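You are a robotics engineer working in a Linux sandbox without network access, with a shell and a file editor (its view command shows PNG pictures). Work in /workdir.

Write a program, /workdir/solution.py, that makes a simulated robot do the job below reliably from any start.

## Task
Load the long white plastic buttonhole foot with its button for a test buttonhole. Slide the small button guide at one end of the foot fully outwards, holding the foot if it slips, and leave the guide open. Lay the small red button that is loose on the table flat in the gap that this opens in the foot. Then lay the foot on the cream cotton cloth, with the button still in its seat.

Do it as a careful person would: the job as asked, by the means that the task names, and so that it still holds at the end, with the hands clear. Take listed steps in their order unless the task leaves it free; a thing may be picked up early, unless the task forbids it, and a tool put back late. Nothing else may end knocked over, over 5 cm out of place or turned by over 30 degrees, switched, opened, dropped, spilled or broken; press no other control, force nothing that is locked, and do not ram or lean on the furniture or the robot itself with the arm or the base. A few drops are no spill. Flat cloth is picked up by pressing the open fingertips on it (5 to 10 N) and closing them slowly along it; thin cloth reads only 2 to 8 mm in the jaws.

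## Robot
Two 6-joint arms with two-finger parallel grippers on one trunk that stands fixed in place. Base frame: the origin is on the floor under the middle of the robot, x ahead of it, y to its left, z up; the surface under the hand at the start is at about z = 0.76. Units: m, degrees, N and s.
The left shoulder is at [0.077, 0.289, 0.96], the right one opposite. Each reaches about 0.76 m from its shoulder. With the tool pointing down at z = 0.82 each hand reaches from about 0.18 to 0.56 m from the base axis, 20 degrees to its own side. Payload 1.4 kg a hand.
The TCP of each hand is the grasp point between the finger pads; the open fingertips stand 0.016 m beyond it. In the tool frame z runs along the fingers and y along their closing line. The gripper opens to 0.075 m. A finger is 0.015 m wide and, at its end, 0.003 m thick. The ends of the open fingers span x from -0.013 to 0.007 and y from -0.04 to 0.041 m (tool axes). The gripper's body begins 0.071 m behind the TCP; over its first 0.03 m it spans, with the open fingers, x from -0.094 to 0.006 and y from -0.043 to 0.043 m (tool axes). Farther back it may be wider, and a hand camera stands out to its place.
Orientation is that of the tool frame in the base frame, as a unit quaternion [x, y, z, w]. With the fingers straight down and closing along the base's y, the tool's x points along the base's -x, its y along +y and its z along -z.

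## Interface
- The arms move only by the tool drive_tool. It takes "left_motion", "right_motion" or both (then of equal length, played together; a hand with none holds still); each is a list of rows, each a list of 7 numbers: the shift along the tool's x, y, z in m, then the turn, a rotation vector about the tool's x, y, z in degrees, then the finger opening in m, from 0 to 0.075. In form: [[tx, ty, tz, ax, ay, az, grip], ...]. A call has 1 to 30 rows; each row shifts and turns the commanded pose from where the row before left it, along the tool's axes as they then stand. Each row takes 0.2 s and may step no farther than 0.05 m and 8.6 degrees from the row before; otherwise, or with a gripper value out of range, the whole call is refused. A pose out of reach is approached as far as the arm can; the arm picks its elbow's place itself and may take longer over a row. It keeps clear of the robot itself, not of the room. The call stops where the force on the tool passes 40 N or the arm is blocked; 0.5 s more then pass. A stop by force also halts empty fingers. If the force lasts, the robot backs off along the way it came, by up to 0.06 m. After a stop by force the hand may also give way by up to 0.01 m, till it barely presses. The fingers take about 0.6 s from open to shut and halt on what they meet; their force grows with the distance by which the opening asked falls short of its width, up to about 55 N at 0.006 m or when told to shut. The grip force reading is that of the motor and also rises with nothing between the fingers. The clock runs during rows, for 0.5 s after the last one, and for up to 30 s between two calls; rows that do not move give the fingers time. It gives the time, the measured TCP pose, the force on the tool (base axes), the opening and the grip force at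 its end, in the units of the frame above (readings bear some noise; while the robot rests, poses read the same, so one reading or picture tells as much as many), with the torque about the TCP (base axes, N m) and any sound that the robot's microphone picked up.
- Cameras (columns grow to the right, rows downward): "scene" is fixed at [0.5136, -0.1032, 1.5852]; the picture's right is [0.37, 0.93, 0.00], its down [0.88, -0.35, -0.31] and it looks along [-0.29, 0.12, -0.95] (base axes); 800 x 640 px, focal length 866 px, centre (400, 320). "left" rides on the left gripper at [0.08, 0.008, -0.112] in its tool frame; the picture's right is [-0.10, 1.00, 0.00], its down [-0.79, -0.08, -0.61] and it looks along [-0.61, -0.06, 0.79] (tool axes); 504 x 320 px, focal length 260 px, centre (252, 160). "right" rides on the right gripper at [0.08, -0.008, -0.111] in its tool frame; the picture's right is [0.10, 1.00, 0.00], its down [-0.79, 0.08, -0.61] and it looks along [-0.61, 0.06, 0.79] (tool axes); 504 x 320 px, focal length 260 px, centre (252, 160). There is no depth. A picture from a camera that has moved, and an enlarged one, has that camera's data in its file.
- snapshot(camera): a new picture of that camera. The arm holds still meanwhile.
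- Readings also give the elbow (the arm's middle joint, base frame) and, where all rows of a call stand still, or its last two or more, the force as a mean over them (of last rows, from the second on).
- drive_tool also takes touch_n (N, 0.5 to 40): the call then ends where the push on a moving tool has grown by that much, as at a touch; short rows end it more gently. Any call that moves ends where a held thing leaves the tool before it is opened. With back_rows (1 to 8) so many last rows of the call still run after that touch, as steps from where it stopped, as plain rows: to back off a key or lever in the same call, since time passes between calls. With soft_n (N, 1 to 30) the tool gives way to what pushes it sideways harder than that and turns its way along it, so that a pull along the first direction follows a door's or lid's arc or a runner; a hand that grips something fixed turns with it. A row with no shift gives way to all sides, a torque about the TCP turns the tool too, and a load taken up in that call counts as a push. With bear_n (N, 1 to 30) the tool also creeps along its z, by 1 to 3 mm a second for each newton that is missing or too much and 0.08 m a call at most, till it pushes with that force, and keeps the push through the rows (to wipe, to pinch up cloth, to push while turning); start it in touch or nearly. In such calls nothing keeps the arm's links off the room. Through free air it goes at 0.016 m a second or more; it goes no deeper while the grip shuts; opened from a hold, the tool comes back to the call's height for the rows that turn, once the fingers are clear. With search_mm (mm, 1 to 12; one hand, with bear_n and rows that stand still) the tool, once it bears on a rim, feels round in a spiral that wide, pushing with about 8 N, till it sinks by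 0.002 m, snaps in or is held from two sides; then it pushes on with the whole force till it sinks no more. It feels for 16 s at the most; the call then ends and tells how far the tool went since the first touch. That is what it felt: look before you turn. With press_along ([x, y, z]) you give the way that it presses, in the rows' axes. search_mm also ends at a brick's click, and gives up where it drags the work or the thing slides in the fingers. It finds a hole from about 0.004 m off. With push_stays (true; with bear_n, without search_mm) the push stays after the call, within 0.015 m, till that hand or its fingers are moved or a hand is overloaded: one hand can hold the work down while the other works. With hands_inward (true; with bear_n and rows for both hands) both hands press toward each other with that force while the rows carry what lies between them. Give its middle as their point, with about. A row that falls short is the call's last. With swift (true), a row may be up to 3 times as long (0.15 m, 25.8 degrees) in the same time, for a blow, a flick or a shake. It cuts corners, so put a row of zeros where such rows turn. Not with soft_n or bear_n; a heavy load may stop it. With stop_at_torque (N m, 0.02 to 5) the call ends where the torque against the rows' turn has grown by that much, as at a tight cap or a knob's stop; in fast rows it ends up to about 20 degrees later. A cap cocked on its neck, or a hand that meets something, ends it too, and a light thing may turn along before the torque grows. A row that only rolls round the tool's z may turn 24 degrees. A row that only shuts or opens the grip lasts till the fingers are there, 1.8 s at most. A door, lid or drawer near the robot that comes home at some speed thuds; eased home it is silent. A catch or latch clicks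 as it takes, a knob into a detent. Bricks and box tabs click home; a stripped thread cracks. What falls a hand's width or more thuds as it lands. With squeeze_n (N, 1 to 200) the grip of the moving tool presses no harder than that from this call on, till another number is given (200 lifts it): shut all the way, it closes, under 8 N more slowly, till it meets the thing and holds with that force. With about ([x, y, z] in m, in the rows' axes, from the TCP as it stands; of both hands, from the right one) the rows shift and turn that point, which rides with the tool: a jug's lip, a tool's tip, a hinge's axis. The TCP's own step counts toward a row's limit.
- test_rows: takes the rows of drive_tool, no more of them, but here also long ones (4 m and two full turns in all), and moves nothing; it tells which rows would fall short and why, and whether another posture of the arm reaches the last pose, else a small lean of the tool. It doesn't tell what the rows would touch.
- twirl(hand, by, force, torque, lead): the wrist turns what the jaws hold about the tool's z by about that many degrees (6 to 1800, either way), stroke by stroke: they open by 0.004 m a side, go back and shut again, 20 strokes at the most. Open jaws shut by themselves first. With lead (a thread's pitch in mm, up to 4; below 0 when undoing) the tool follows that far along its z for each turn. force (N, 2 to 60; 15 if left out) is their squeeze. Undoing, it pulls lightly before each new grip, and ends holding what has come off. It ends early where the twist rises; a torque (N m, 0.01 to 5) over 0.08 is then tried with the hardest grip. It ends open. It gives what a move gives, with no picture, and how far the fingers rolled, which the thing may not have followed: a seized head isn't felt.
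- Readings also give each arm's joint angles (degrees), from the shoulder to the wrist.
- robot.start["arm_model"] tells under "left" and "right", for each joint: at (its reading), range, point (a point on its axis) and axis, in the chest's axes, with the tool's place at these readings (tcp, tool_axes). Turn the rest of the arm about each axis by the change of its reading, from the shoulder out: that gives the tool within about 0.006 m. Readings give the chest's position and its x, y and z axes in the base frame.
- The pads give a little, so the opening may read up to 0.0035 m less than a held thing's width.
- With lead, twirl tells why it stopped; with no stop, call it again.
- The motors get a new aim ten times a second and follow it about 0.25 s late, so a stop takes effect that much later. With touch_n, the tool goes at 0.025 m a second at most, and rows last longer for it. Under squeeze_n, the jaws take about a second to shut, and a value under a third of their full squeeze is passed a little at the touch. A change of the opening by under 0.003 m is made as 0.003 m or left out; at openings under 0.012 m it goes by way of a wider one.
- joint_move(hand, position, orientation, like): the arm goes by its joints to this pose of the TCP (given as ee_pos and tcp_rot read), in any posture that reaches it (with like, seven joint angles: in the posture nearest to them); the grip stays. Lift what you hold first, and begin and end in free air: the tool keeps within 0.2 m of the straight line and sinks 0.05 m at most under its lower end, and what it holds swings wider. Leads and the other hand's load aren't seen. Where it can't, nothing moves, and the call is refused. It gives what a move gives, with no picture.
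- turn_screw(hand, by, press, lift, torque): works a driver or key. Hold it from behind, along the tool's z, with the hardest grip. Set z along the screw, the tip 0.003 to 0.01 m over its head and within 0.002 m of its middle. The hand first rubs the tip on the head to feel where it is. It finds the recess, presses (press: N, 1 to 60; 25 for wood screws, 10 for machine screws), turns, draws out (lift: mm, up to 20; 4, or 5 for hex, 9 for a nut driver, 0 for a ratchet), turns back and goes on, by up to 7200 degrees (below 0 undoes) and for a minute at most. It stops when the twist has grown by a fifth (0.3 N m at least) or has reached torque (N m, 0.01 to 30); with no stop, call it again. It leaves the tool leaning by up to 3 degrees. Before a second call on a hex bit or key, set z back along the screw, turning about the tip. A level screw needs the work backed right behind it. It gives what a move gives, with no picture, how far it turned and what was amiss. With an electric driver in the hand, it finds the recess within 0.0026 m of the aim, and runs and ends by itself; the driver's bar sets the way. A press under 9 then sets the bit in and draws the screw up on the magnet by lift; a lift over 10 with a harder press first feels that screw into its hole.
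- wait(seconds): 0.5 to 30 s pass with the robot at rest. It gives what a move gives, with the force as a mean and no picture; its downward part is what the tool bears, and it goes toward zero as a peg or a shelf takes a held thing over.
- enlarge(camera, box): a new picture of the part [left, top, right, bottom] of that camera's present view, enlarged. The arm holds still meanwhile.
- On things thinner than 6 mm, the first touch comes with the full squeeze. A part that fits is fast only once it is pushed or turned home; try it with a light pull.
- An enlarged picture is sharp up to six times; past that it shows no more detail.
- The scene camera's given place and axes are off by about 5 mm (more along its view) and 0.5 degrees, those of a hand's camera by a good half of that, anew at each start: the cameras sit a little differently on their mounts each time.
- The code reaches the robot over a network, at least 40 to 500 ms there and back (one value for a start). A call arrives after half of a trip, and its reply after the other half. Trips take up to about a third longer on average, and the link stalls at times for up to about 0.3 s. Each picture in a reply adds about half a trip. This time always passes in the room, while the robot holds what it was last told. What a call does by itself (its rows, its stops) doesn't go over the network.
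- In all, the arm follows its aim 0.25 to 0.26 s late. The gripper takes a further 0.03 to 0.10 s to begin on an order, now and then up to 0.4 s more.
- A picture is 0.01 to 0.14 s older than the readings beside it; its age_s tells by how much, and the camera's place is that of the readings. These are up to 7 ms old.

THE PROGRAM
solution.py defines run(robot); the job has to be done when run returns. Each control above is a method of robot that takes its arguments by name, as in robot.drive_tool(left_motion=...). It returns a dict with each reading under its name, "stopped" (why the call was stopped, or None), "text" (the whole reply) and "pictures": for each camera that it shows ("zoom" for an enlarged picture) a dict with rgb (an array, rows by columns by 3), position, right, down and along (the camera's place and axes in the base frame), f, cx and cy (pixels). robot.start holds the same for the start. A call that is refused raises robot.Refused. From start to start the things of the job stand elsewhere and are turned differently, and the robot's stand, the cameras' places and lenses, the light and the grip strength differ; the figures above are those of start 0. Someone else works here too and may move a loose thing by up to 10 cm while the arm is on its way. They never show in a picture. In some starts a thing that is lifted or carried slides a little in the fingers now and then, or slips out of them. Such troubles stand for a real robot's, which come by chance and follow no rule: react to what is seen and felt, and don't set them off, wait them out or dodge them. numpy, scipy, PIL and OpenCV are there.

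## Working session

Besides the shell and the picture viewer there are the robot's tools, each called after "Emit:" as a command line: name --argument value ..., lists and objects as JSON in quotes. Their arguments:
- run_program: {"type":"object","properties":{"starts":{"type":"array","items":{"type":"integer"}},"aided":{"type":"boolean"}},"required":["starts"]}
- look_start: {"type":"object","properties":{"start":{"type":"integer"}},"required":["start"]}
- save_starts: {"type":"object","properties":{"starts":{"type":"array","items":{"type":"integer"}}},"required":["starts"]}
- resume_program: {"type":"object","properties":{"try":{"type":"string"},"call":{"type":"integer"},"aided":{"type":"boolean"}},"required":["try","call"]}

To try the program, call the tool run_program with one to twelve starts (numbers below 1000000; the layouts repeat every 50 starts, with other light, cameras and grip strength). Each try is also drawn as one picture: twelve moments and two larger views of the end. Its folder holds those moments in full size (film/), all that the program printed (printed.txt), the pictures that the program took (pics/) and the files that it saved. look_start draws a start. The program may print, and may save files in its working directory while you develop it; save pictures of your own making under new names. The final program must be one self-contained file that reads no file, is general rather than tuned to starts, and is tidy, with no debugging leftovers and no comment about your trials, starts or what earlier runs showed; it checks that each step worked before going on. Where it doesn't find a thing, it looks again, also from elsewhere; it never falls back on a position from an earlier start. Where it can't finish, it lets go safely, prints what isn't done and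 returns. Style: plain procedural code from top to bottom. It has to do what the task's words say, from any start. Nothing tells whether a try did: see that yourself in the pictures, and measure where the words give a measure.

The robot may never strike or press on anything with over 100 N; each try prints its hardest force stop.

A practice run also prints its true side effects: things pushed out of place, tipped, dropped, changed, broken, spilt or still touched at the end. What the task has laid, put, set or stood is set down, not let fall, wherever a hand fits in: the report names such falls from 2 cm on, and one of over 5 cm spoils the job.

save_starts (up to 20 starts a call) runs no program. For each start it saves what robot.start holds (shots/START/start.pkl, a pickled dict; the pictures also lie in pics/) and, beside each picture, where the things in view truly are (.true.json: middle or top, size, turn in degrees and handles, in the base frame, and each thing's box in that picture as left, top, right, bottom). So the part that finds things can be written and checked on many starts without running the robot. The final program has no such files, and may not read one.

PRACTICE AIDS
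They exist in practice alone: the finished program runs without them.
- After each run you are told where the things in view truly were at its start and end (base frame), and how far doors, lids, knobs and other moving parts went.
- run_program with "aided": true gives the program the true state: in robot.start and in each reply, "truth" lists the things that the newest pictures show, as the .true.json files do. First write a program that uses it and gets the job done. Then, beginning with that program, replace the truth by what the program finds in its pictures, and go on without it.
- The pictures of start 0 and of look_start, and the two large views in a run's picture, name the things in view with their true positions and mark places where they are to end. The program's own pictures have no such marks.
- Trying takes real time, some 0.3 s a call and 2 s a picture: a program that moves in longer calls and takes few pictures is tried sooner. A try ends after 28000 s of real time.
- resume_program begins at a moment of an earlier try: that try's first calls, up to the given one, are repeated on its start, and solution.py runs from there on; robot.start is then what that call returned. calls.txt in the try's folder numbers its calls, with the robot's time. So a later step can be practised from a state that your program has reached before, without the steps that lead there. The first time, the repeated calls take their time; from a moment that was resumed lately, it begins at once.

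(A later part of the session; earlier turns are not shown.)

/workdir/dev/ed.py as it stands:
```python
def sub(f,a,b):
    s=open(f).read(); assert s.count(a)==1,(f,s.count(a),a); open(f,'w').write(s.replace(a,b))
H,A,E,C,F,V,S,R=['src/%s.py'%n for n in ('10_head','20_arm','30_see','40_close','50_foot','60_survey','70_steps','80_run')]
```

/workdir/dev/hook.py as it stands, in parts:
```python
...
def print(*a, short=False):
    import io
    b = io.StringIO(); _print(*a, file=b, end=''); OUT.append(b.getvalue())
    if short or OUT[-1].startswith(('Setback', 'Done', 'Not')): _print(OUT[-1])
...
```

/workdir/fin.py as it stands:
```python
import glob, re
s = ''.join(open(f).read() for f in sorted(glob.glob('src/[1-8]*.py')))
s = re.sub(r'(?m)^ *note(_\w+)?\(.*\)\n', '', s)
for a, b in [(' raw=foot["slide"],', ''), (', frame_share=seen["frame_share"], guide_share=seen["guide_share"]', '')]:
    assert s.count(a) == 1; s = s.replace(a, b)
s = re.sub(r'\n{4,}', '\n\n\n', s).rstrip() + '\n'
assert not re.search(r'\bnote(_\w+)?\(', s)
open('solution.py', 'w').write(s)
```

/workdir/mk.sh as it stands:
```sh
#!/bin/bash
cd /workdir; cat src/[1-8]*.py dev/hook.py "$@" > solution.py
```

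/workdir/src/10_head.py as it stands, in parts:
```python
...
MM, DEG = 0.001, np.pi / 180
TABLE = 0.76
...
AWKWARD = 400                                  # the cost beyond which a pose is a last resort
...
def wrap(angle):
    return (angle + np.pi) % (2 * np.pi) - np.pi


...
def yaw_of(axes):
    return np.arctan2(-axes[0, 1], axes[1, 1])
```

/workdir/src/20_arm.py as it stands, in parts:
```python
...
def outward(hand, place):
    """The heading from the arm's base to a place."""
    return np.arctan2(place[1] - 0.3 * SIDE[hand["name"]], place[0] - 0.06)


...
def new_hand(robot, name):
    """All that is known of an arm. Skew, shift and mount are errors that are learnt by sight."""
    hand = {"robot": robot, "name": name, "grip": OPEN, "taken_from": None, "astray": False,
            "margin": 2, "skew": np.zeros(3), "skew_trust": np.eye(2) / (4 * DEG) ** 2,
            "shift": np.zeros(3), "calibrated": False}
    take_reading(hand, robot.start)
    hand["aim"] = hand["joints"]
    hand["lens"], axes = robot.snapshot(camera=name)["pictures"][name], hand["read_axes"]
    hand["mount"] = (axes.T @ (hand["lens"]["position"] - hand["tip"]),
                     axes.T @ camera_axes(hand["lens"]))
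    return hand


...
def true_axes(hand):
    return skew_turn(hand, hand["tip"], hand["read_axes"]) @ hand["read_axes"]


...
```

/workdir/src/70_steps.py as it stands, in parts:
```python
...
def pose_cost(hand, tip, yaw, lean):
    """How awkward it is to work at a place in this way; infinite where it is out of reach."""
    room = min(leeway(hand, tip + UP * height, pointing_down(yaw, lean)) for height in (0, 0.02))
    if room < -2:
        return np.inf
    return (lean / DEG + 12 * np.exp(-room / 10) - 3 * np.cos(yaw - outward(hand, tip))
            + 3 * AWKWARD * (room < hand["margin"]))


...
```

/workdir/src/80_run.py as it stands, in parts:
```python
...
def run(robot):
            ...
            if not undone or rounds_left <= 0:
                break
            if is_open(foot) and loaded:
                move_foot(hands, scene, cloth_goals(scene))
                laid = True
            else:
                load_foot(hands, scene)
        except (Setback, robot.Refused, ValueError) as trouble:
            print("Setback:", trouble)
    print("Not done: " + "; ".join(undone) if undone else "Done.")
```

View /workdir/pics/a.png

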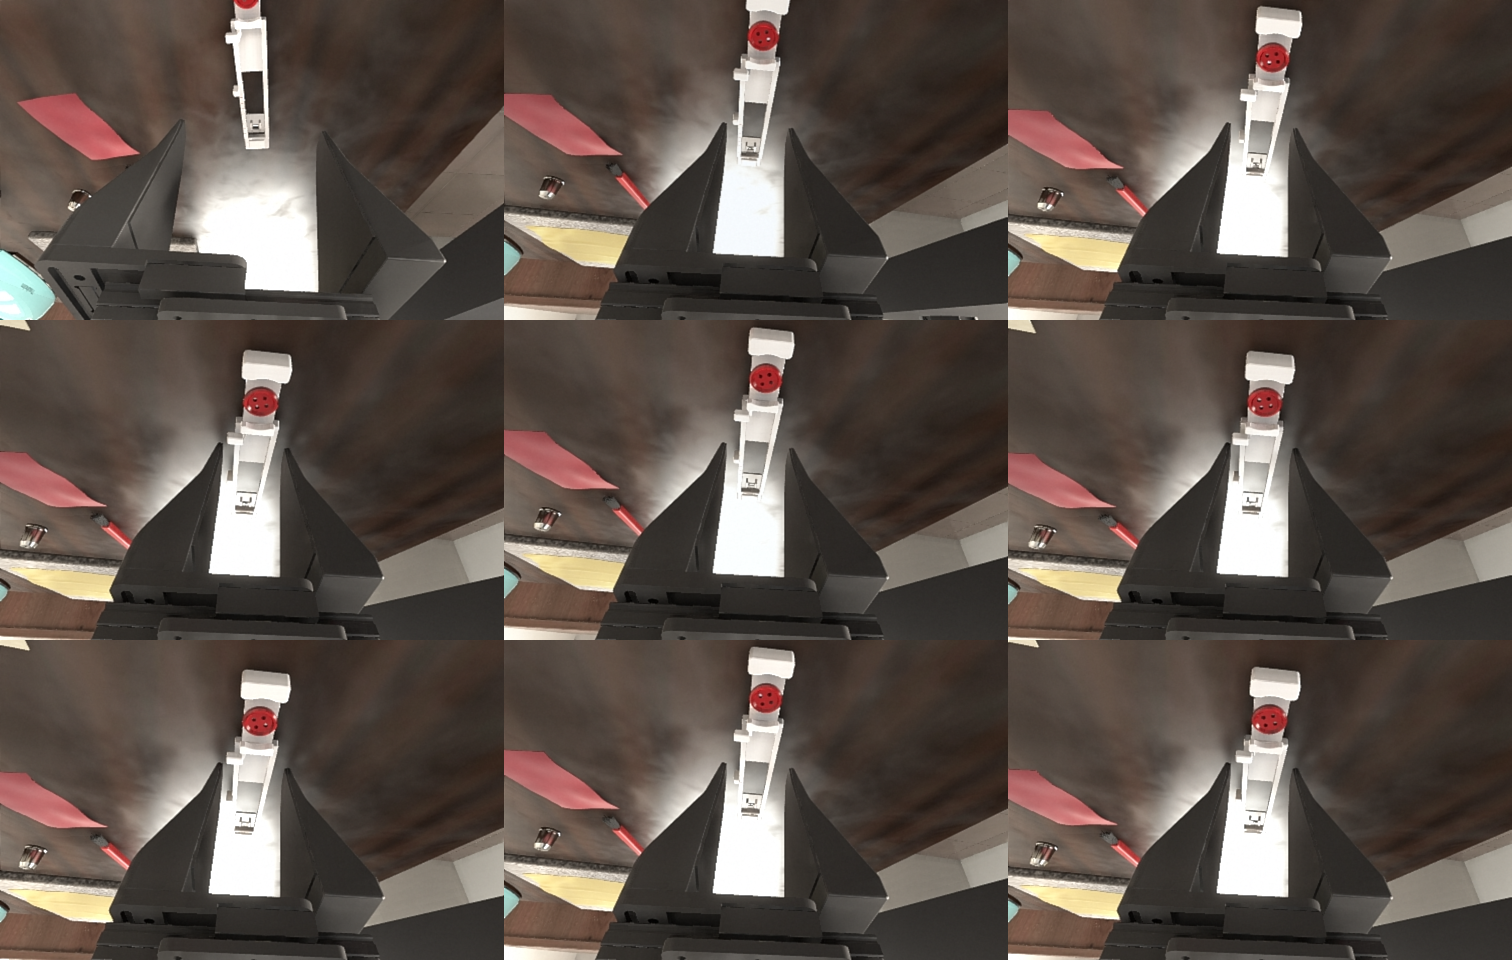

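```bash
cd /workdir; cat > /tmp/e.py <<'EOF'
exec(open('dev/ed.py').read())
sub(A,'''            "shift": np.zeros(3), "calibrated": False}''','''            "shift": np.zeros(3), "calibrated": False, "setbacks": []}''')
sub(S,'''    """How awkward it is to work at a place in this way; infinite where it is out of reach."""
''','''    """How awkward it is to work at a place in this way; infinite where it is out of reach.

    A way that has already met with setbacks there gives place to others.
    """
''')
sub(S,'''    return (lean / DEG + 12 * np.exp(-room / 10) - 3 * np.cos(yaw - outward(hand, tip))
            + 3 * AWKWARD * (room < hand["margin"]))
''','''    setbacks = sum(np.hypot(*(tip - place)[:2]) < 0.025 and abs(wrap(yaw - way)) < 30 * DEG
                   for place, way in hand["setbacks"])
    return (lean / DEG + 12 * np.exp(-room / 10) - 3 * np.cos(yaw - outward(hand, tip))
            + 3 * AWKWARD * (room < hand["margin"]) + 50 * setbacks ** 2)
''')
sub(R,'''            print("Setback:", trouble)
''','''            print("Setback:", trouble)
            for hand in hands:
                if hand["tip"][2] < TABLE + 0.045:
                    hand["setbacks"].append((hand["tip"], yaw_of(true_axes(hand))))
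''')
EOF
python3 /tmp/e.py; ./mk.sh
```

```text
(no output)
```

Emit:
run_program --starts '[407]' --aided true

```text
start 407: the program ran to its end; ended at 222 s after 155 calls; force stops 0; side effects: none; picture: runs/027_start407/film.png
truly, at the start (base frame, m): button guide plate middle [0.402, -0.075, 0.763], slid to 0.012 (shut 0.012, open 0.028); small button middle [0.478, 0.045, 0.761], turned 86.0 degrees; button seat top [0.405, -0.085, 0.763], turned -162.0 degrees; white buttonhole foot middle [0.386, -0.023, 0.764], turned -162.0 degrees; cotton sample piece middle [0.57, -0.068, 0.76], its own corners [[0.491, -0.003, 0.761], [0.497, -0.131, 0.76], [0.644, -0.13, 0.761], [0.638, -0.003, 0.76]], 100% lying open; buttonhole foot carriage middle [0.376, 0.001, 0.762], slid to -0.0 (shut 0.0, open 0.034); lint brush middle [0.499, 0.208, 0.763], turned -78.0 degrees; cloth offcut middle [0.539, 0.117, 0.761], its own corners [[0.498, 0.143, 0.76], [0.53, 0.08, 0.76], [0.579, 0.092, 0.76], [0.547, 0.155, 0.76]], 100% lying open; small button middle [0.51, -0.172, 0.761], turned -27.0 degrees; thimble middle [0.58, 0.215, 0.771], turned -90.0 degrees; tailors chalk middle [0.619, 0.072, 0.763], turned -64.0 degrees; zigzag presser foot middle [0.564, -0.265, 0.763], turned -90.0 degrees; large button middle [0.615, -0.165, 0.761], turned -77.0 degrees; spare bobbin middle [0.575, -0.325, 0.766], turned -52.0 degrees; accessory tray middle [0.671, -0.346, 0.812], slid to 0.0 (shut 0.0, open 0.1)
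truly, at the end (base frame, m): button guide plate middle [0.531, -0.103, 0.764], slid to 0.028 (shut 0.012, open 0.028); small button middle [0.536, -0.1, 0.765], turned -4.0 degrees; button seat top [0.535, -0.099, 0.764], turned 131.0 degrees; white buttonhole foot middle [0.586, -0.057, 0.765], turned 131.0 degrees; cotton sample piece middle [0.57, -0.068, 0.76], its own corners [[0.492, -0.003, 0.761], [0.497, -0.131, 0.76], [0.644, -0.13, 0.761], [0.639, -0.003, 0.76]], 100% lying open; lint brush middle [0.499, 0.208, 0.763], turned -78.0 degrees; spare bobbin middle [0.575, -0.325, 0.766], turned -52.0 degrees; zigzag presser foot middle [0.564, -0.265, 0.763], turned -90.0 degrees; small button middle [0.51, -0.172, 0.761], turned -27.0 degrees; cloth offcut middle [0.539, 0.117, 0.761], its own corners [[0.498, 0.143, 0.76], [0.53, 0.08, 0.76], [0.579, 0.092, 0.76], [0.547, 0.155, 0.76]], 100% lying open; accessory tray middle [0.671, -0.346, 0.812], slid to 0.0 (shut 0.0, open 0.1); large button middle [0.615, -0.165, 0.761], turned -77.0 degrees; sewing machine middle [0.692, -0.47, 0.937], turned -90.0 degrees
truly, parts that move: button guide plate slides from 12 (shut) to 28 (open) mm: 12 at the start, 12 to 28 on the way, 28 at the end; buttonhole foot carriage slides from 0 (shut) to 34 (open) mm: -0 at the start, -0 to -0 on the way, 0 at the end; accessory tray slides from 0 (shut) to 100 (open) mm: 0 at the start, 0 to 0 on the way, 0 at the end
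Setback: the button is no longer where it was
Done.
```

```bash
cd /workdir && ls && wc -l src/*.py && python3 fin.py && wc solution.py
```

```text
dev
fin.py
mk.sh
mont.py
pics
runs
shots
sm.py
solution.py
src
src_bak3
src_bak4
start0
tl.py
   94 src/10_head.py
  219 src/20_arm.py
  156 src/30_see.py
   88 src/40_close.py
  134 src/50_foot.py
  118 src/60_survey.py
  440 src/70_steps.py
  102 src/80_run.py
 1351 total
 1334  8385 62978 solution.py
```

```bash
cd /workdir && cat src/10_head.py src/2*.py
```

```text
"""Load a buttonhole foot with its button and lay it on the cloth.

The shut fingertips go into the gap between the foot's fixed jaw and its button guide and
open there: one finger holds the foot, the other slides the guide out. Then the button is
pinched by its rim and set into the gap, and the foot is carried level to the cloth.
Lengths are in metres, angles in radians, unless a name or a comment says otherwise.
"""
import itertools

import cv2
import numpy as np
from scipy.ndimage import gaussian_filter1d, map_coordinates
from scipy.optimize import least_squares
from scipy.spatial.transform import Rotation

MM, DEG = 0.001, np.pi / 180
TABLE = 0.76
UP = np.array([0.0, 0.0, 1.0])
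SIDE = {"left": 1, "right": -1}

# The foot in its own frame: origin under the frame's middle, x toward the guide, z up.
# Each box is (x from, to, y from, to, z from, to) in mm.
FRAME_BOXES = [
    (-53.5, 53.5, 7.55, 10.4, 0, 4.7),         # rails
    (-53.5, 53.5, -10.4, -7.55, 0, 4.7),
    (-53.5, -39.7, -10.3, 10.3, 0.8, 4.5),     # toe
    (-36.6, -17.6, -7.55, 7.55, 0.7, 1.6),     # carriage
    (19.4, 53.5, -7.55, 7.55, 0, 1.1),         # floor
    (51.0, 54.9, -7.8, 7.8, 3, 8.2),           # fixed jaw
    (4.55, 8.75, 10.4, 13.95, 0.6, 8.75),      # fixed tab
]
GUIDE_BOXES = [
    (31.0, 67.1, -7.25, 7.25, 1.65, 2.85),     # tongue
    (64.8, 71.55, -8.75, 8.75, 0, 8.9),        # block
    (26.6, 31.5, 6.0, 14.0, 5.1, 8.6),         # sliding tab
]
JAW_X, SHUT_GAP, TRAVEL = 53.5 * MM, 12 * MM, 16 * MM
SEAT = np.array([66.5, 0, 3]) * MM
BUTTON_RADIUS, BUTTON_HEIGHT = 7.5 * MM, 3 * MM
CLOTH_SIZE = np.array([0.147, 0.128])
HOLDS = np.array([-35, -15, 26]) * MM          # where the rails are free of tabs, the guide open
FOOT_ENDS, FOOT_WIDTH = np.array([[-53.5, 0, 0], [87.5, 0, 0]]) * MM, 20.8 * MM
FOOT_MIDDLE = FOOT_ENDS[:, 0].mean()
WORK_MIDDLE, WORK_HALF = np.array([0.43, 0.03, TABLE]), 0.27
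STEPS = ["open the button guide", "seat the button", "lay the foot on the cloth"]
ROUNDS = 24                                    # of looking at the table and taking the next step
AWKWARD = 400                                  # the cost beyond which a pose is a last resort

# The arm. Its pose is taken at the middle of the fingers' flat ends, the "tip".
TIP = np.array([0, 0, 0.016])
WRIST = np.array([-0.044, 0, -0.1823])         # the wrist's centre from the tip, tool axes
UPPER_ARM, FOREARM, WRIST_LINK, ELBOW_OFFSET = 0.264, 0.2522, 0.074, 13.76 * DEG
STRETCH, TRUNK_X = UPPER_ARM + FOREARM - 8 * MM, 0.25    # how far out and in the wrist may go
JOINT_PLAY = np.array([0.2, 0.6, 0.2, 0.2, 0.35, 0.35]) * DEG
JOINT_STIFFNESS = np.array([80, 80, 80, 40, 10, 10])      # N m a radian
FINGER_CORNER = np.array([6.0, 2.76, -0.7]) * MM          # from the middle of its pad's end
FINGER_HULLS = [
    [(6.5, -1, 0.5), (6.5, 3.5, 0.5), (-6, -1, 0.5), (-6, 3.5, 0.5),
     (7.5, -1, -34), (7.5, 11, -34), (-36, -1, -34)],
    [(7.5, -1, -34), (7.5, 11, -34), (-36, -1, -34), (8, -1, -80), (8, 33, -76), (-65, -1, -68)],
]
OPEN, CARRY_HEIGHT = 0.075, 17 * MM
GENTLY, FIRMLY = 4, 7                          # squeezes in N; the things weigh a few grams


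class Setback(Exception):
    """A step did not work; the scene has to be looked at again."""


def turn(vector):
    return Rotation.from_rotvec(vector).as_matrix()


def turn_of(matrix):
    return Rotation.from_matrix(matrix).as_rotvec()


def heading(yaw):
    return np.array([np.cos(yaw), np.sin(yaw), 0.0])


def wrap(angle):
    return (angle + np.pi) % (2 * np.pi) - np.pi


def pointing_down(yaw, lean=0.0):
    """Tool axes with the camera facing along yaw and the fingers leaning that way."""
    return turn(UP * yaw) @ turn([0, np.pi - lean, 0])


def yaw_of(axes):
    return np.arctan2(-axes[0, 1], axes[1, 1])


# ---------------------------------------------------------------- moving an arm

def joints_for(name, tip, axes, stretch=1.0):
    """Base, shoulder, elbow, wrist pitch, wrist swing and roll angles for a pose.

    A pose that stretches the arm farther than it may is drawn in, at the same height.
    """
    wrist = tip + axes @ WRIST - [0.06, 0.3 * SIDE[name], 0.96]
    base = np.arctan2(wrist[1], wrist[0])
    out, along = heading(base), axes[:, 2]
    pitch = np.arctan2(-along[2], along @ out)
    far = wrist @ out - 0.02 - WRIST_LINK * np.cos(pitch)
    high = wrist[2] + WRIST_LINK * np.sin(pitch)
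    far = min(far, np.sqrt(stretch ** 2 - high ** 2))
    bend = np.arccos(np.clip((far ** 2 + high ** 2 - UPPER_ARM ** 2 - FOREARM ** 2)
                             / (2 * UPPER_ARM * FOREARM), -1, 1))
    shoulder = np.arctan2(far, high) - np.arctan2(FOREARM * np.sin(bend),
                                                  UPPER_ARM + FOREARM * np.cos(bend))
    elbow = bend + ELBOW_OFFSET
    unrolled = -np.sin(pitch) * out - np.cos(pitch) * UP
    return np.array([base, shoulder, elbow, pitch + np.pi / 2 - shoulder - elbow,
                     np.arcsin(along @ np.cross(UP, out)),
                     np.arctan2(np.cross(unrolled, axes[:, 0]) @ along, unrolled @ axes[:, 0])])


def pose_for(name, joints):
    base, shoulder, elbow, wrist_pitch, swing, roll = joints
    out = heading(base)
    forearm, pitch = shoulder + elbow - ELBOW_OFFSET, shoulder + elbow + wrist_pitch - np.pi / 2
    link = np.cos(pitch) * out - np.sin(pitch) * UP
    wrist = ([0.06, 0.3 * SIDE[name], 0.96] + 0.02 * out + WRIST_LINK * link
             + UPPER_ARM * (np.sin(shoulder) * out + np.cos(shoulder) * UP)
             + FOREARM * (np.sin(forearm) * out + np.cos(forearm) * UP))
    along = np.cos(swing) * link + np.sin(swing) * np.cross(UP, out)
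    across = turn(along * roll) @ (-np.sin(pitch) * out - np.cos(pitch) * UP)
    axes = np.column_stack([across, np.cross(along, across), along])
    return wrist - axes @ WRIST, axes


def outward(hand, place):
    """The heading from the arm's base to a place."""
    return np.arctan2(place[1] - 0.3 * SIDE[hand["name"]], place[0] - 0.06)


def take_reading(hand, reply):
    name = hand["name"]
    axes = Rotation.from_quat(reply[name + "_tcp_rot"]).as_matrix()
    hand["tip"], hand["read_axes"] = reply[name + "_ee_pos"] + axes @ TIP, axes
    hand["joints"] = joints_for(name, hand["tip"], axes)
    hand["gap"], hand["posture"] = reply[name + "_finger_gap"], reply[name + "_joint angles"]


def new_hand(robot, name):
    """All that is known of an arm. Skew, shift and mount are errors that are learnt by sight."""
    hand = {"robot": robot, "name": name, "grip": OPEN, "taken_from": None, "astray": False,
            "margin": 2, "skew": np.zeros(3), "skew_trust": np.eye(2) / (4 * DEG) ** 2,
            "shift": np.zeros(3), "calibrated": False, "setbacks": []}
    take_reading(hand, robot.start)
    hand["aim"] = hand["joints"]
    hand["lens"], axes = robot.snapshot(camera=name)["pictures"][name], hand["read_axes"]
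    hand["mount"] = (axes.T @ (hand["lens"]["position"] - hand["tip"]),
                     axes.T @ camera_axes(hand["lens"]))
    return hand


def skew_turn(hand, tip, axes):
    """The turn from the tool axes as read to the true ones; it is fixed in the arm's plane."""
    return turn(turn(UP * outward(hand, tip + axes @ WRIST)) @ hand["skew"])


def true_axes(hand):
    return skew_turn(hand, hand["tip"], hand["read_axes"]) @ hand["read_axes"]


def joints_to_reach(hand, tip, axes):
    """The joint angles that come nearest to a true pose within the arm's sound range."""
    axes = skew_turn(hand, tip, axes).T @ axes
    ahead = max(0.0, TRUNK_X - (tip + axes @ WRIST)[0])
    return joints_for(hand["name"], tip + [ahead, 0, 0], axes, STRETCH)


def leeway(hand, tip, axes):
    """What is left to the nearest limit: mm to full stretch or the trunk, degrees to a stop."""
    axes = skew_turn(hand, tip, axes).T @ axes
    _, _, elbow, pitch, swing, roll = joints_for(hand["name"], tip, axes)
    slack = STRETCH - (UPPER_ARM + FOREARM) * np.cos((elbow - ELBOW_OFFSET) / 2)
    return min(slack / MM, ((tip + axes @ WRIST)[0] - TRUNK_X) / MM,
               3 * (86 - abs(pitch) / DEG), 60 - abs(swing) / DEG, 2 * (114 - abs(roll) / DEG))


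def out_of_reach(hand, what):
    """The setback of a place that was too far; the hand keeps farther from its limits hereafter."""
    hand["margin"] += 3
    return Setback(f"{what} lies out of the {hand['name']} hand's reach")


def drive(hand, aims, grip=None, **options):
    """Play a list of joint aims as rows of tool steps."""
    name = hand["name"]
    hand["grip"] = hand["grip"] if grip is None else float(grip)
    for first in range(0, len(aims), 30):
        rows = []
        for aim in aims[first:first + 30]:
            (tip0, axes0), (tip1, axes1) = pose_for(name, hand["aim"]), pose_for(name, aim)
            shift = axes0.T @ (tip1 - axes1 @ TIP - tip0) + TIP
            rows.append([*shift.tolist(), *(turn_of(axes0.T @ axes1) / DEG).tolist(), hand["grip"]])
            hand["aim"] = aim
        reply = hand["robot"].drive_tool(**{name + "_motion": rows}, **options)
        take_reading(hand, reply)
        if reply["stopped"]:
            hand["aim"] = hand["joints"]
            raise Setback(f"the {name} arm stopped: {reply['stopped']}")
        if "out of reach" in reply["text"] or np.abs(hand["joints"] - hand["aim"]).max() > 8 * DEG:
            hand["aim"], hand["astray"] = hand["joints"], True
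            raise out_of_reach(hand, "a pose")


def straight_path(hand, tip, axes, step, angle_step):
    """Joint angles along a straight line, turning about the vertical the way the wrist allows."""
    tip0, axes0 = hand["tip"], true_axes(hand)
    start, end = hand["joints"], joints_to_reach(hand, tip, axes)
    by_joints = (end[0] - end[5]) - (start[0] - start[5])
    swing = by_joints + wrap(yaw_of(axes) - yaw_of(axes0) - by_joints)
    tilt = turn_of(axes0.T @ turn(-UP * swing) @ axes)
    count = int(max(2, np.linalg.norm(tip - tip0) / step + 1,
                    (abs(swing) + np.linalg.norm(tilt)) / angle_step + 1))
    return [start] + [joints_to_reach(hand, tip0 + (tip - tip0) * t,
                                      turn(UP * swing * t) @ axes0 @ turn(tilt * t))
                      for t in np.linspace(0, 1, count + 1)[1:]]


def move(hand, tip, axes=None, grip=None, step=0.03, angle_step=6 * DEG):
    """Go straight to a pose. Each joint is aimed past its place by its frictional play."""
    axes = true_axes(hand) if axes is None else axes
    path = straight_path(hand, np.asarray(tip, float), axes, step, angle_step)
    lead, aims = hand["aim"] - path[0], []
    for before, after in zip(path, path[1:]):
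        share = np.clip(np.abs(after - before) / (0.1 * DEG), 0, 1)
        wanted = lead + share * (np.sign(after - before) * JOINT_PLAY - lead)
        wanted = wanted.clip(-1.4 * JOINT_PLAY, 1.4 * JOINT_PLAY)
        lead = lead + np.clip(wanted - lead, -0.8 * DEG, 0.8 * DEG)
        aims.append(after + lead)
    drive(hand, aims, grip)


def tip_jacobian(hand):
    return np.column_stack([(pose_for(hand["name"], hand["joints"] + 1e-4 * unit)[0] - hand["tip"])
                            / 1e-4 for unit in np.eye(6)])


def is_near(hand, tip, level, upright):
    miss = tip - hand["tip"]
    return np.hypot(*miss[:2]) < level and abs(miss[2]) < upright


def settle(hand, tip, level=0.8 * MM, upright=1.5 * MM, tries=8):
    """Trim the tip's place with base, shoulder and wrist till the readings agree with it."""
    used = [0, 1, 3]
    for _ in range(tries):
        if is_near(hand, tip, level, upright):
            return
        jacobian, aim = tip_jacobian(hand), hand["aim"].copy()
        for j, need in zip(used, np.linalg.solve(jacobian[:, used], tip - hand["tip"])):
            if abs(need) * np.linalg.norm(jacobian[:, j]) > (0.7 * upright if j == 1 else 0.3 * MM):
                way = np.sign(need)
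                lead = np.clip(way * (aim[j] - hand["joints"][j]), 0.8 * JOINT_PLAY[j], 1.2 * DEG)
                aim[j] = hand["joints"][j] + 0.8 * need + way * lead
        drive(hand, [(hand["aim"] + aim) / 2, aim])


def press_down(hand, newtons):
    """Load the joints so that the tip presses straight down, beyond their friction."""
    torques = tip_jacobian(hand).T @ (-newtons * UP)
    aim = hand["aim"].copy()
    aim[1:4] = hand["joints"][1:4] + torques[1:4] / JOINT_STIFFNESS[1:4]
    aim[1:3] += np.sign(torques[1:3]) * JOINT_PLAY[1:3]
    drive(hand, [hand["aim"] + (aim - hand["aim"]) * t for t in (0.3, 0.6, 1, 1)])


def relax(hand):
    """Take the load off the joints; friction keeps them where they are."""
    drive(hand, [(hand["aim"] + hand["joints"]) / 2, hand["joints"]])


def lift_off(hand):
    """Ease the shoulder up till the tip has just left what it bore on."""
    relax(hand)
    level = hand["tip"][2] + 1 * MM
    for step in np.array([0.45] + [0.13] * 8) * DEG:
        if hand["tip"][2] < level:
            drive(hand, [hand["aim"] - step * np.eye(6)[1]])
            note("  lift", (hand["tip"][2] - level) * 1000 + 1)


def set_grip(hand, grip, squeeze=200):
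    drive(hand, [hand["aim"]] * 4, grip, squeeze_n=squeeze)


def rise(hand, height, step=0.03):
    """Go straight up to a height over the table."""
    level = TABLE + hand["shift"][2] + height
    if hand["tip"][2] < level - 3 * MM:
        move(hand, [*hand["tip"][:2], level], step=step)


def park(hand):
    """Rise, then draw back to the arm's own side, out of the scene camera's view."""
    side = SIDE[hand["name"]]
    tip, axes = np.array([0.27, 0.38 * side, TABLE + 0.17]), pointing_down(side * 20 * DEG)
    if not is_near(hand, tip, 0.03, 0.03):
        rise(hand, 0.05)
        move(hand, tip, axes, OPEN)
    if hand["astray"]:
        take_reading(hand, hand["robot"].joint_move(
            hand=hand["name"], position=(tip - axes @ TIP).tolist(),
            orientation=Rotation.from_matrix(axes).as_quat().tolist(), like=list(hand["posture"])))
        hand["aim"], hand["astray"] = joints_for(hand["name"], tip, axes), False
```

```bash
cd /workdir && cat src/30_see.py src/40_close.py src/50_foot.py
```

```text
# ---------------------------------------------------------------- pictures

def camera_axes(picture):
    return np.column_stack([picture["right"], picture["down"], picture["along"]])


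def project(picture, points):
    local = (np.asarray(points) - picture["position"]) @ camera_axes(picture)
    depth = np.maximum(local[..., 2:], 1e-3)
    return picture["f"] * local[..., :2] / depth + [picture["cx"], picture["cy"]]


def in_frame(picture, pixels, border=0):
    height, width = picture["rgb"].shape[:2]
    return ((pixels > border) & (pixels < [width - border, height - border])).all(-1)


def is_visible(picture, pixels, border):
    """Which pixels lie in the picture and are not marked as hidden."""
    visible = in_frame(picture, pixels, border)
    if "hidden" in picture:
        visible &= map_coordinates(picture["hidden"], pixels.T[::-1], order=0, mode="nearest").T == 0
    return visible


def top_view(picture, image, centre, half, cell):
    """The image as seen from straight above, round a point: values, validity, cell centres."""
    steps = np.arange(-round(half / cell), round(half / cell) + 1) * cell
    grid = centre + np.stack([*np.meshgrid(steps, steps), np.zeros((len(steps),) * 2)], -1)
    pixels = project(picture, grid)
    shrink = cell * picture["f"] / np.linalg.norm(centre - picture["position"])
    image = cv2.GaussianBlur(np.float32(image), (0, 0), max(0.4 * shrink, 0.3))
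    view = cv2.remap(image, np.float32(pixels - 0.5), None, cv2.INTER_LINEAR)
    return view, is_visible(picture, pixels, 1), grid


def stencil(rectangles, yaw, half, cell):
    """The share of each cell that is covered by rectangles (x from, to, y from, to)."""
    size, fine = 2 * round(half / cell) + 1, 4
    mask = np.zeros((size * fine, size * fine), np.uint8)
    for x0, x1, y0, y1 in rectangles:
        corners = np.array([[x0, y0], [x1, y0], [x1, y1], [x0, y1]]) @ turn(UP * yaw)[:2, :2].T
        pixels = (corners / cell + size / 2) * fine - 0.5
        cv2.fillConvexPoly(mask, np.int32(np.round(pixels * 16)), 1, shift=4)
    return cv2.resize(np.float32(mask), (size, size), interpolation=cv2.INTER_AREA)


def correlate(image, kernel):
    return cv2.filter2D(np.float32(image), -1, kernel, borderType=cv2.BORDER_CONSTANT)


def match_shape(view, valid, shape, around):
    """Normalised correlation of a shape, within its surround, over the valid cells."""
    seen = view * valid
    count = np.maximum(correlate(valid, around), 1)
    area, total = correlate(valid, shape), correlate(seen, around)
    shape_spread = correlate(valid, shape ** 2) - area ** 2 / count
    view_spread = correlate(seen ** 2, around) - total ** 2 / count
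    score = (correlate(seen, shape) - area * total / count) / np.sqrt(
        np.maximum(shape_spread, 1e-3) * (np.maximum(view_spread, 0) + 100 * count))
    return score * np.clip(area / (0.75 * shape.sum()), 0, 1)


def is_cream(rgb):
    red, green, blue = np.moveaxis(rgb + 1, -1, 0)
    return (blue < 1.03 * green) & (blue > 0.68 * green) & (red < 1.25 * green)


def find_cloth(picture):
    """The cream cloth's middle and heading, or None."""
    cell = 3 * MM
    view, valid, grid = top_view(picture, picture["rgb"], WORK_MIDDLE, WORK_HALF + 0.1, cell)
    cream = view[..., 1] * is_cream(view)
    inner = np.outer(CLOTH_SIZE, [-0.5, 0.5])
    outer = inner + [-0.018, 0.018]
    best = (0.0, None, 0.0)
    for yaw in np.arange(-90, 90, 3) * DEG:
        score = match_shape(cream, valid, stencil([inner.ravel()], yaw, 0.125, cell),
                            stencil([outer.ravel()], yaw, 0.125, cell))
        if score.max() > best[0]:
            best = (score.max(), grid.reshape(-1, 3)[score.argmax()], yaw)
    score, middle, yaw = best
    return {"at": middle, "yaw": yaw, "score": score} if score > 0.7 else None


def is_over_cloth(cloth, points, border):
    local = (np.asarray(points) - cloth["at"]) @ turn(UP * cloth["yaw"])
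    return (np.abs(local[..., :2]) < CLOTH_SIZE / 2 - border).all(-1)


def foot_images(picture, centre):
    """Images in which the white foot is brighter than its ground.

    The blue channel serves on the dark table; on the cloth, the blue beyond what its cream has.
    """
    _, green, blue = np.moveaxis(np.float32(picture["rgb"]), -1, 0)
    view, valid, _ = top_view(picture, picture["rgb"], centre, 0.07, 2 * MM)
    cream = view[valid & is_cream(view) & (view[..., 1] > 80)]
    if len(cream) <= 0.3 * valid.sum():
        return [blue]
    tint = np.percentile(cream[:, 2] / cream[:, 1], 35)
    return [blue, cv2.GaussianBlur(4 * (blue - tint * green) + 40, (0, 0), 0.7).clip(0, 255)]


def foot_boxes(slide):
    guide = np.array(GUIDE_BOXES) * MM + [slide, slide, 0, 0, 0, 0]
    return np.vstack([np.array(FRAME_BOXES) * MM, guide]).reshape(-1, 3, 2)


def match_foot(picture, image, centre, half, yaws, slides):
    """The best matches of the foot's plan, one for each yaw and slide: (score, place, yaw, slide)."""
    cell = 1.5 * MM
    view, valid, grid = top_view(picture, image, centre + 3 * MM * UP, half + 0.1, cell)
    disc = cv2.getStructuringElement(cv2.MORPH_ELLIPSE, (23, 23))
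    ground = cv2.morphologyEx(np.float32(np.where(valid, view, 255)), cv2.MORPH_OPEN, disc)
    view = np.clip((view - ground) * 200 / np.maximum(270 - ground, 60), 0, None)
    allowed = np.abs(grid - centre)[..., :2].max(-1) <= half
    found = []
    for yaw, slide in itertools.product(yaws, slides):
        shape = stencil(foot_boxes(slide)[:, :2].reshape(-1, 4), yaw, 0.1, cell)
        around = stencil([(-0.061, 0.096, -0.018, 0.02)], yaw, 0.1, cell)
        score = match_shape(view, valid, cv2.GaussianBlur(shape, (0, 0), 0.6), around) * allowed
        found.append((score.max(), grid.reshape(-1, 3)[score.argmax()] - 3 * MM * UP, yaw, slide))
    return sorted(found, key=lambda match: -match[0])


def red_mask(rgb):
    """Where the colour is the button's red, be it in the light or in the shade."""
    red, green, blue = np.moveaxis(cv2.GaussianBlur(np.float32(rgb), (0, 0), 0.8), -1, 0)
    return np.uint8((red > 1.7 * green + 8) & (blue < 1.25 * green + 10) & (green < 1.35 * blue + 8))


def contours(mask):
    return cv2.findContours(mask, cv2.RETR_EXTERNAL, cv2.CHAIN_APPROX_NONE)[0]


def red_spots(picture):
    """The places of red patches of a small button's size."""
    cell = 0.7 * MM
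    view, valid, grid = top_view(picture, picture["rgb"], WORK_MIDDLE + 2 * MM * UP, WORK_HALF, cell)
    spots = []
    for contour in contours(red_mask(view) * valid):
        (column, row), radius = cv2.minEnclosingCircle(contour)
        area = cv2.contourArea(cv2.convexHull(contour)) * cell ** 2
        if 0.7 < radius * cell / BUTTON_RADIUS < 1.25 and area > 1.3 * BUTTON_RADIUS ** 2:
            spots.append(grid[0, 0] + np.array([column, row, 0]) * cell - 2 * MM * UP)
    return spots


def cluttered(picture):
    """Points of the work area, and for each whether it shows anything but the bare table."""
    view, valid, grid = top_view(picture, picture["rgb"], WORK_MIDDLE, WORK_HALF + 0.04, 3 * MM)
    bare = cv2.medianBlur(np.uint8(np.where(valid[..., None], view, np.median(view[valid], 0))), 99)
    return grid[valid], (view - bare).max(-1)[valid] > 28


# ---------------------------------------------------------------- close looks

def enlarge(robot, camera, whole, points, border):
    """An enlarged picture round some points, as placed by a whole picture of that camera."""
    size = np.array(whole["rgb"].shape[1::-1])
    pixels = project(whole, points).clip(0, size)
    low, high = pixels.min(0) - border, pixels.max(0) + border
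    span = np.round(size * np.clip(((high - low) / size).max(), 1 / 6, 1))
    corner = np.clip(np.round((low + high - span) / 2), 0, size - span)
    box = [int(value) for value in (*corner, *(corner + span))]
    return dict(robot.enlarge(camera=camera, box=box)["pictures"]["zoom"])


def placed(picture, tip, axes, mount):
    """The picture with the camera's place that follows from a tool pose and a mount."""
    right, down, along = (axes @ mount[1]).T
    return dict(picture, position=tip + axes @ mount[0], right=right, down=down, along=along)


def rays(picture, pixels):
    flat = (np.asarray(pixels, float) - [picture["cx"], picture["cy"]]) / picture["f"]
    return np.concatenate([flat, np.ones_like(flat[..., :1])], -1) @ camera_axes(picture).T


def hand_picture(hand, points=None, border=36):
    """A new picture of the hand's camera, whole or enlarged, with the gripper marked as hidden."""
    robot, name, tip, axes = hand["robot"], hand["name"], hand["tip"], true_axes(hand)
    if points is None:
        picture = robot.snapshot(camera=name)["pictures"][name]
    else:
        picture = enlarge(robot, name, placed(hand["lens"], tip, axes, hand["mount"]), points, border)
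    picture = placed(picture, tip, axes, hand["mount"])
    hidden = np.zeros(picture["rgb"].shape[:2], np.uint8)
    hidden[max(0, int(picture["cy"] + 0.3 * picture["f"])):] = 1
    for side, hull in itertools.product((-1, 1), FINGER_HULLS):
        corners = (np.array(hull) * MM + [0, hand["gap"] / 2, 0]) * [1, side, 1]
        pixels = project(picture, tip + corners @ axes.T)
        cv2.fillConvexPoly(hidden, cv2.convexHull(np.int32(pixels)), 1)
    return dict(picture, hidden=hidden)


def fingertip_corner(picture, outline_pixels, gap, side):
    """Where a finger's outer edge meets its end, if that is on this outline; in the tool's frame."""
    ray = rays(picture, outline_pixels[in_frame(picture, outline_pixels, 2)])
    edge = picture["position"] + ray * (FINGER_CORNER[0] - picture["position"][0]) / ray[:, :1]
    out, along = side * edge[:, 1] - gap / 2 - FINGER_CORNER[1], edge[:, 2]
    near = (np.abs(out) < min(0.011, gap / 2 + 0.002)) & (np.abs(along) < 0.022)
    if near.sum() < 100:
        return None
    end = along[near].max()
    apex = out[near & (along > end - 0.5 * MM)].mean()
    flank = (out > apex) & (out < apex + 6 * MM) & (along < end - 4 * MM) & (along > end - 14 * MM)
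    if flank.sum() < 50 or end > 0.018:
        return None
    line = np.polyfit(along[flank] - end, out[flank], 1)
    if np.std(np.polyval(line, along[flank] - end) - out[flank]) > 0.1 * MM:
        return None
    return [FINGER_CORNER[0], side * (gap / 2 + FINGER_CORNER[1] + line[1]), end]


def fingertip_pixels(picture, gap):
    """Both fingertips' corners in a picture that is placed in the tool's frame, or None."""
    grey = cv2.GaussianBlur(cv2.resize(np.float32(picture["rgb"][..., 1]), None, fx=3, fy=3,
                                       interpolation=cv2.INTER_CUBIC), (0, 0), 1.5)
    dark = np.uint8(grey < (np.percentile(grey, 3) + np.percentile(grey, 65)) / 2)
    outlines = [(contour[:, 0] + 0.5) / 3 for contour in contours(dark)]
    corners = [corner for side in (-1, 1) for pixels in outlines
               if (corner := fingertip_corner(picture, pixels, gap, side))]
    return project(picture, corners) if len(corners) == 2 else None


def fit_mount(hand, sightings):
    """The camera's place on the hand from (picture, gap, fingertip corners), or None."""
    def mount(change):
        return hand["mount"][0] + change[:3] * MM, hand["mount"][1] @ turn(change[3:] * DEG)

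    def misses(change):
        found = [change[:3] / 5, change[3:] / 0.4]
        for picture, gap, pixels in sightings:
            corners = (FINGER_CORNER + [0, gap / 2, 0]) * [[1, -1, 1], [1, 1, 1]]
            in_tool = placed(picture, np.zeros(3), np.eye(3), mount(change))
            found.append((project(in_tool, corners) - pixels).ravel() / 0.3)
        return np.concatenate(found)

    result = least_squares(misses, np.zeros(6))
    return mount(result.x) if np.abs(result.fun).max() < 4 else None


# ---------------------------------------------------------------- measuring the foot

def outline(boxes, eye):
    """Points on the outline of a set of boxes as seen from the eye: box, point, outward normal."""
    found = []
    for index, box in enumerate(boxes):
        for a in range(3):
            i, j = (a + 1) % 3, (a + 2) % 3
            steps = np.arange(box[a, 0] + 1.2 * MM, box[a, 1] - 1.2 * MM, 0.7 * MM)
            for si, sj in itertools.product((0, 1), (0, 1)):
                if ((eye[i] > box[i, si]) == si) == ((eye[j] > box[j, sj]) == sj):
                    continue
                points, outward = np.zeros((len(steps), 3)), np.zeros(3)
                points[:, a], points[:, i], points[:, j] = steps, box[i, si], box[j, sj]
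                outward[i], outward[j] = si - 0.5, sj - 0.5
                normals = np.cross(np.eye(3)[a], points - eye)
                normals *= (np.sign(normals @ outward) / np.linalg.norm(normals, axis=1))[:, None]
                found.append(np.column_stack([np.full(len(steps), index), points, normals]))
    found = np.vstack(found)
    for beside in (0.2 * MM, 1 * MM):
        ray = found[:, 1:4] + beside * found[:, 4:] - eye
        reach = (boxes - eye[:, None]) / (ray[:, None, :, None] + 1e-12)
        found = found[(reach.min(3).max(2) >= reach.max(3).min(2)).all(1)]
    return found[:, 0].astype(int), found[:, 1:4], found[:, 4:]


def find_edges(picture, image, points, normals, reach):
    """The bright-to-dark edge nearest each point, along its normal: pixel, direction, usable."""
    pixels = project(picture, points)
    across = project(picture, points + 0.1 * MM * normals) - pixels
    scale = np.linalg.norm(across, axis=1)
    across /= scale[:, None]
    span = max(2.5, reach / (0.1 * MM) * np.median(scale))
    steps = np.arange(-span - 1.5, span + 1.6, 0.5)
    probes = pixels[:, None] + steps[:, None] * across[:, None] - 0.5
    profiles = map_coordinates(image, [probes[..., 1], probes[..., 0]], order=1, mode="nearest")
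    fall = -2 * gaussian_filter1d(profiles, 1.6, axis=1, order=1)
    # An edge that ends in the dark is favoured over the crease above a shaded side face.
    brightness = gaussian_filter1d(profiles, 1.6, axis=1)
    merit = fall * np.exp(-0.5 * (steps / span) ** 2) / (brightness + 20) ** 2
    is_peak = (fall >= np.roll(fall, 1, 1)) & (fall >= np.roll(fall, -1, 1))
    peak = (is_peak * merit).argmax(1).clip(1, len(steps) - 2)
    before, top, after = (fall[np.arange(len(peak)), peak + k] for k in (-1, 0, 1))
    offset = steps[peak] + 0.25 * np.clip(
        (before - after) / np.minimum(before - 2 * top + after, -1e-6), -2, 2)
    return pixels + offset[:, None] * across, across, is_visible(picture, pixels, 4), top > 5


def on_foot(foot, points):
    """Points of the foot's own frame in the base frame."""
    return foot["at"] + np.asarray(points) @ turn(UP * foot["yaw"]).T


def in_foot(foot, points):
    return (points - foot["at"]) @ turn(UP * foot["yaw"])


def distance_from(foot, points):
    """How far each point lies outside the plan of the open foot."""
    return (np.abs(in_foot(foot, points)[:, :2] - [FOOT_MIDDLE, 0.002]) - [0.071, 0.012]).max(1)


def fit_foot(picture, image, foot, pivot, tilt_trust, doubts):
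    """Fit the foot's outline to a picture, from a guess whose height and slide are off by doubts.

    The picture may be tilted about the pivot. The result tells that tilt, how far it can be
    trusted, and the share of the outline of the frame and of the guide that the picture bears out.
    """
    picture = dict(picture, hidden=picture.get("hidden", 0) | cv2.dilate(red_mask(picture["rgb"]),
                                                                         np.ones((7, 7))))
    guess = np.array([*foot["at"], foot["yaw"], foot["slide"], 0, 0, 0])
    weights = np.diag(1 / np.array([0.01, 0.01, doubts[0], 3 * DEG, doubts[1], 1, 1, 0.15]))
    weights[5:7, 5:7] = np.linalg.cholesky(tilt_trust).T

    def axes_and_origin(state):
        tilt = turn([*state[5:7], 0])
        return tilt @ turn(UP * state[3]), pivot + tilt @ (state[:3] - pivot)

    def misses(state):
        axes, origin = axes_and_origin(state)
        moved = points + np.outer(on_guide, [state[4] - slide, 0, 0])
        return ((project(picture, moved @ axes.T + origin) - edges) * across).sum(1) + state[7]

    state = guess
    for reach in np.array([3, 2, 1, 0.7]) * MM:
        (axes, origin), slide = axes_and_origin(state), state[4]
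        box, points, normals = outline(foot_boxes(slide), axes.T @ (picture["position"] - origin))
        on_guide = box >= len(FRAME_BOXES)
        edges, across, visible, sharp = find_edges(picture, image, points @ axes.T + origin,
                                                   normals @ axes.T, reach)
        if (visible & sharp).sum() < 40:
            return None
        scale = picture["f"] / np.linalg.norm(picture["position"] - origin)
        for _ in range(2):
            weight = visible * sharp / (1 + (misses(state) / (0.3 * reach * scale)) ** 2) ** 0.5
            result = least_squares(
                lambda s: np.r_[misses(s) * weight / (0.8 * MM * scale), weights @ (s - guess)],
                state, x_scale=[MM, MM, MM, DEG, MM, DEG, DEG, 0.3], max_nfev=8)
            state = result.x
    borne = sharp & (np.abs(misses(state)) < 0.5 * MM * scale)
    shares = [((borne & part).sum() + 5) / (part.sum() + 10)
              for part in (visible & ~on_guide, visible & on_guide)]
    spread = np.linalg.inv(result.jac.T @ result.jac)[5:7, 5:7]
    return {"at": state[:3], "yaw": state[3], "slide": state[4], "tilt": np.r_[state[5:7], 0],
            "tilt_trust": np.linalg.inv(spread + np.eye(2) * (0.5 * DEG) ** 2),
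            "frame_share": shares[0], "guide_share": shares[1]}


def fit_button(picture, guess, doubt):
    """Fit the button's outline to the red patch nearest a guess of its underside's middle.

    Its height is off by doubt. Gives its place, or None if there is no such patch.
    """
    outlines = [contour[:, 0] + 0.5 for contour in contours(red_mask(picture["rgb"]))]
    radius = BUTTON_RADIUS * picture["f"] / np.linalg.norm(guess - picture["position"])
    outlines = [o for o in outlines if 0.6 < cv2.minEnclosingCircle(np.float32(o))[1] / radius < 1.4]
    if not outlines:
        return None
    patch = min(outlines, key=lambda o: np.linalg.norm(o.mean(0) - project(picture, guess)))
    ways = np.array([heading(angle) for angle in np.arange(0, 360, 5) * DEG])
    rims = np.vstack([ways * BUTTON_RADIUS + UP * share * BUTTON_HEIGHT for share in (0.1, 0.9)])
    extents = (patch @ ways[:, :2].T).max(0) + 0.5

    def misses(state):
        model = (project(picture, state[:3] + rims) @ ways[:, :2].T).max(0)
        return (model - extents) / radius + state[3]

    ray = rays(picture, patch.mean(0))
    start = picture["position"] + ray * (guess[2] - picture["position"][2]) / ray[2]
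    state = least_squares(lambda s: np.r_[misses(s) / 0.03, (s[2] - guess[2]) / doubt, s[3] / 0.03],
                          np.r_[start, 0], loss="soft_l1", x_scale=[MM, MM, MM, 0.03]).x
    return state[:3] if np.percentile(np.abs(misses(state)), 70) + abs(state[3]) / 3 < 0.1 else None
```

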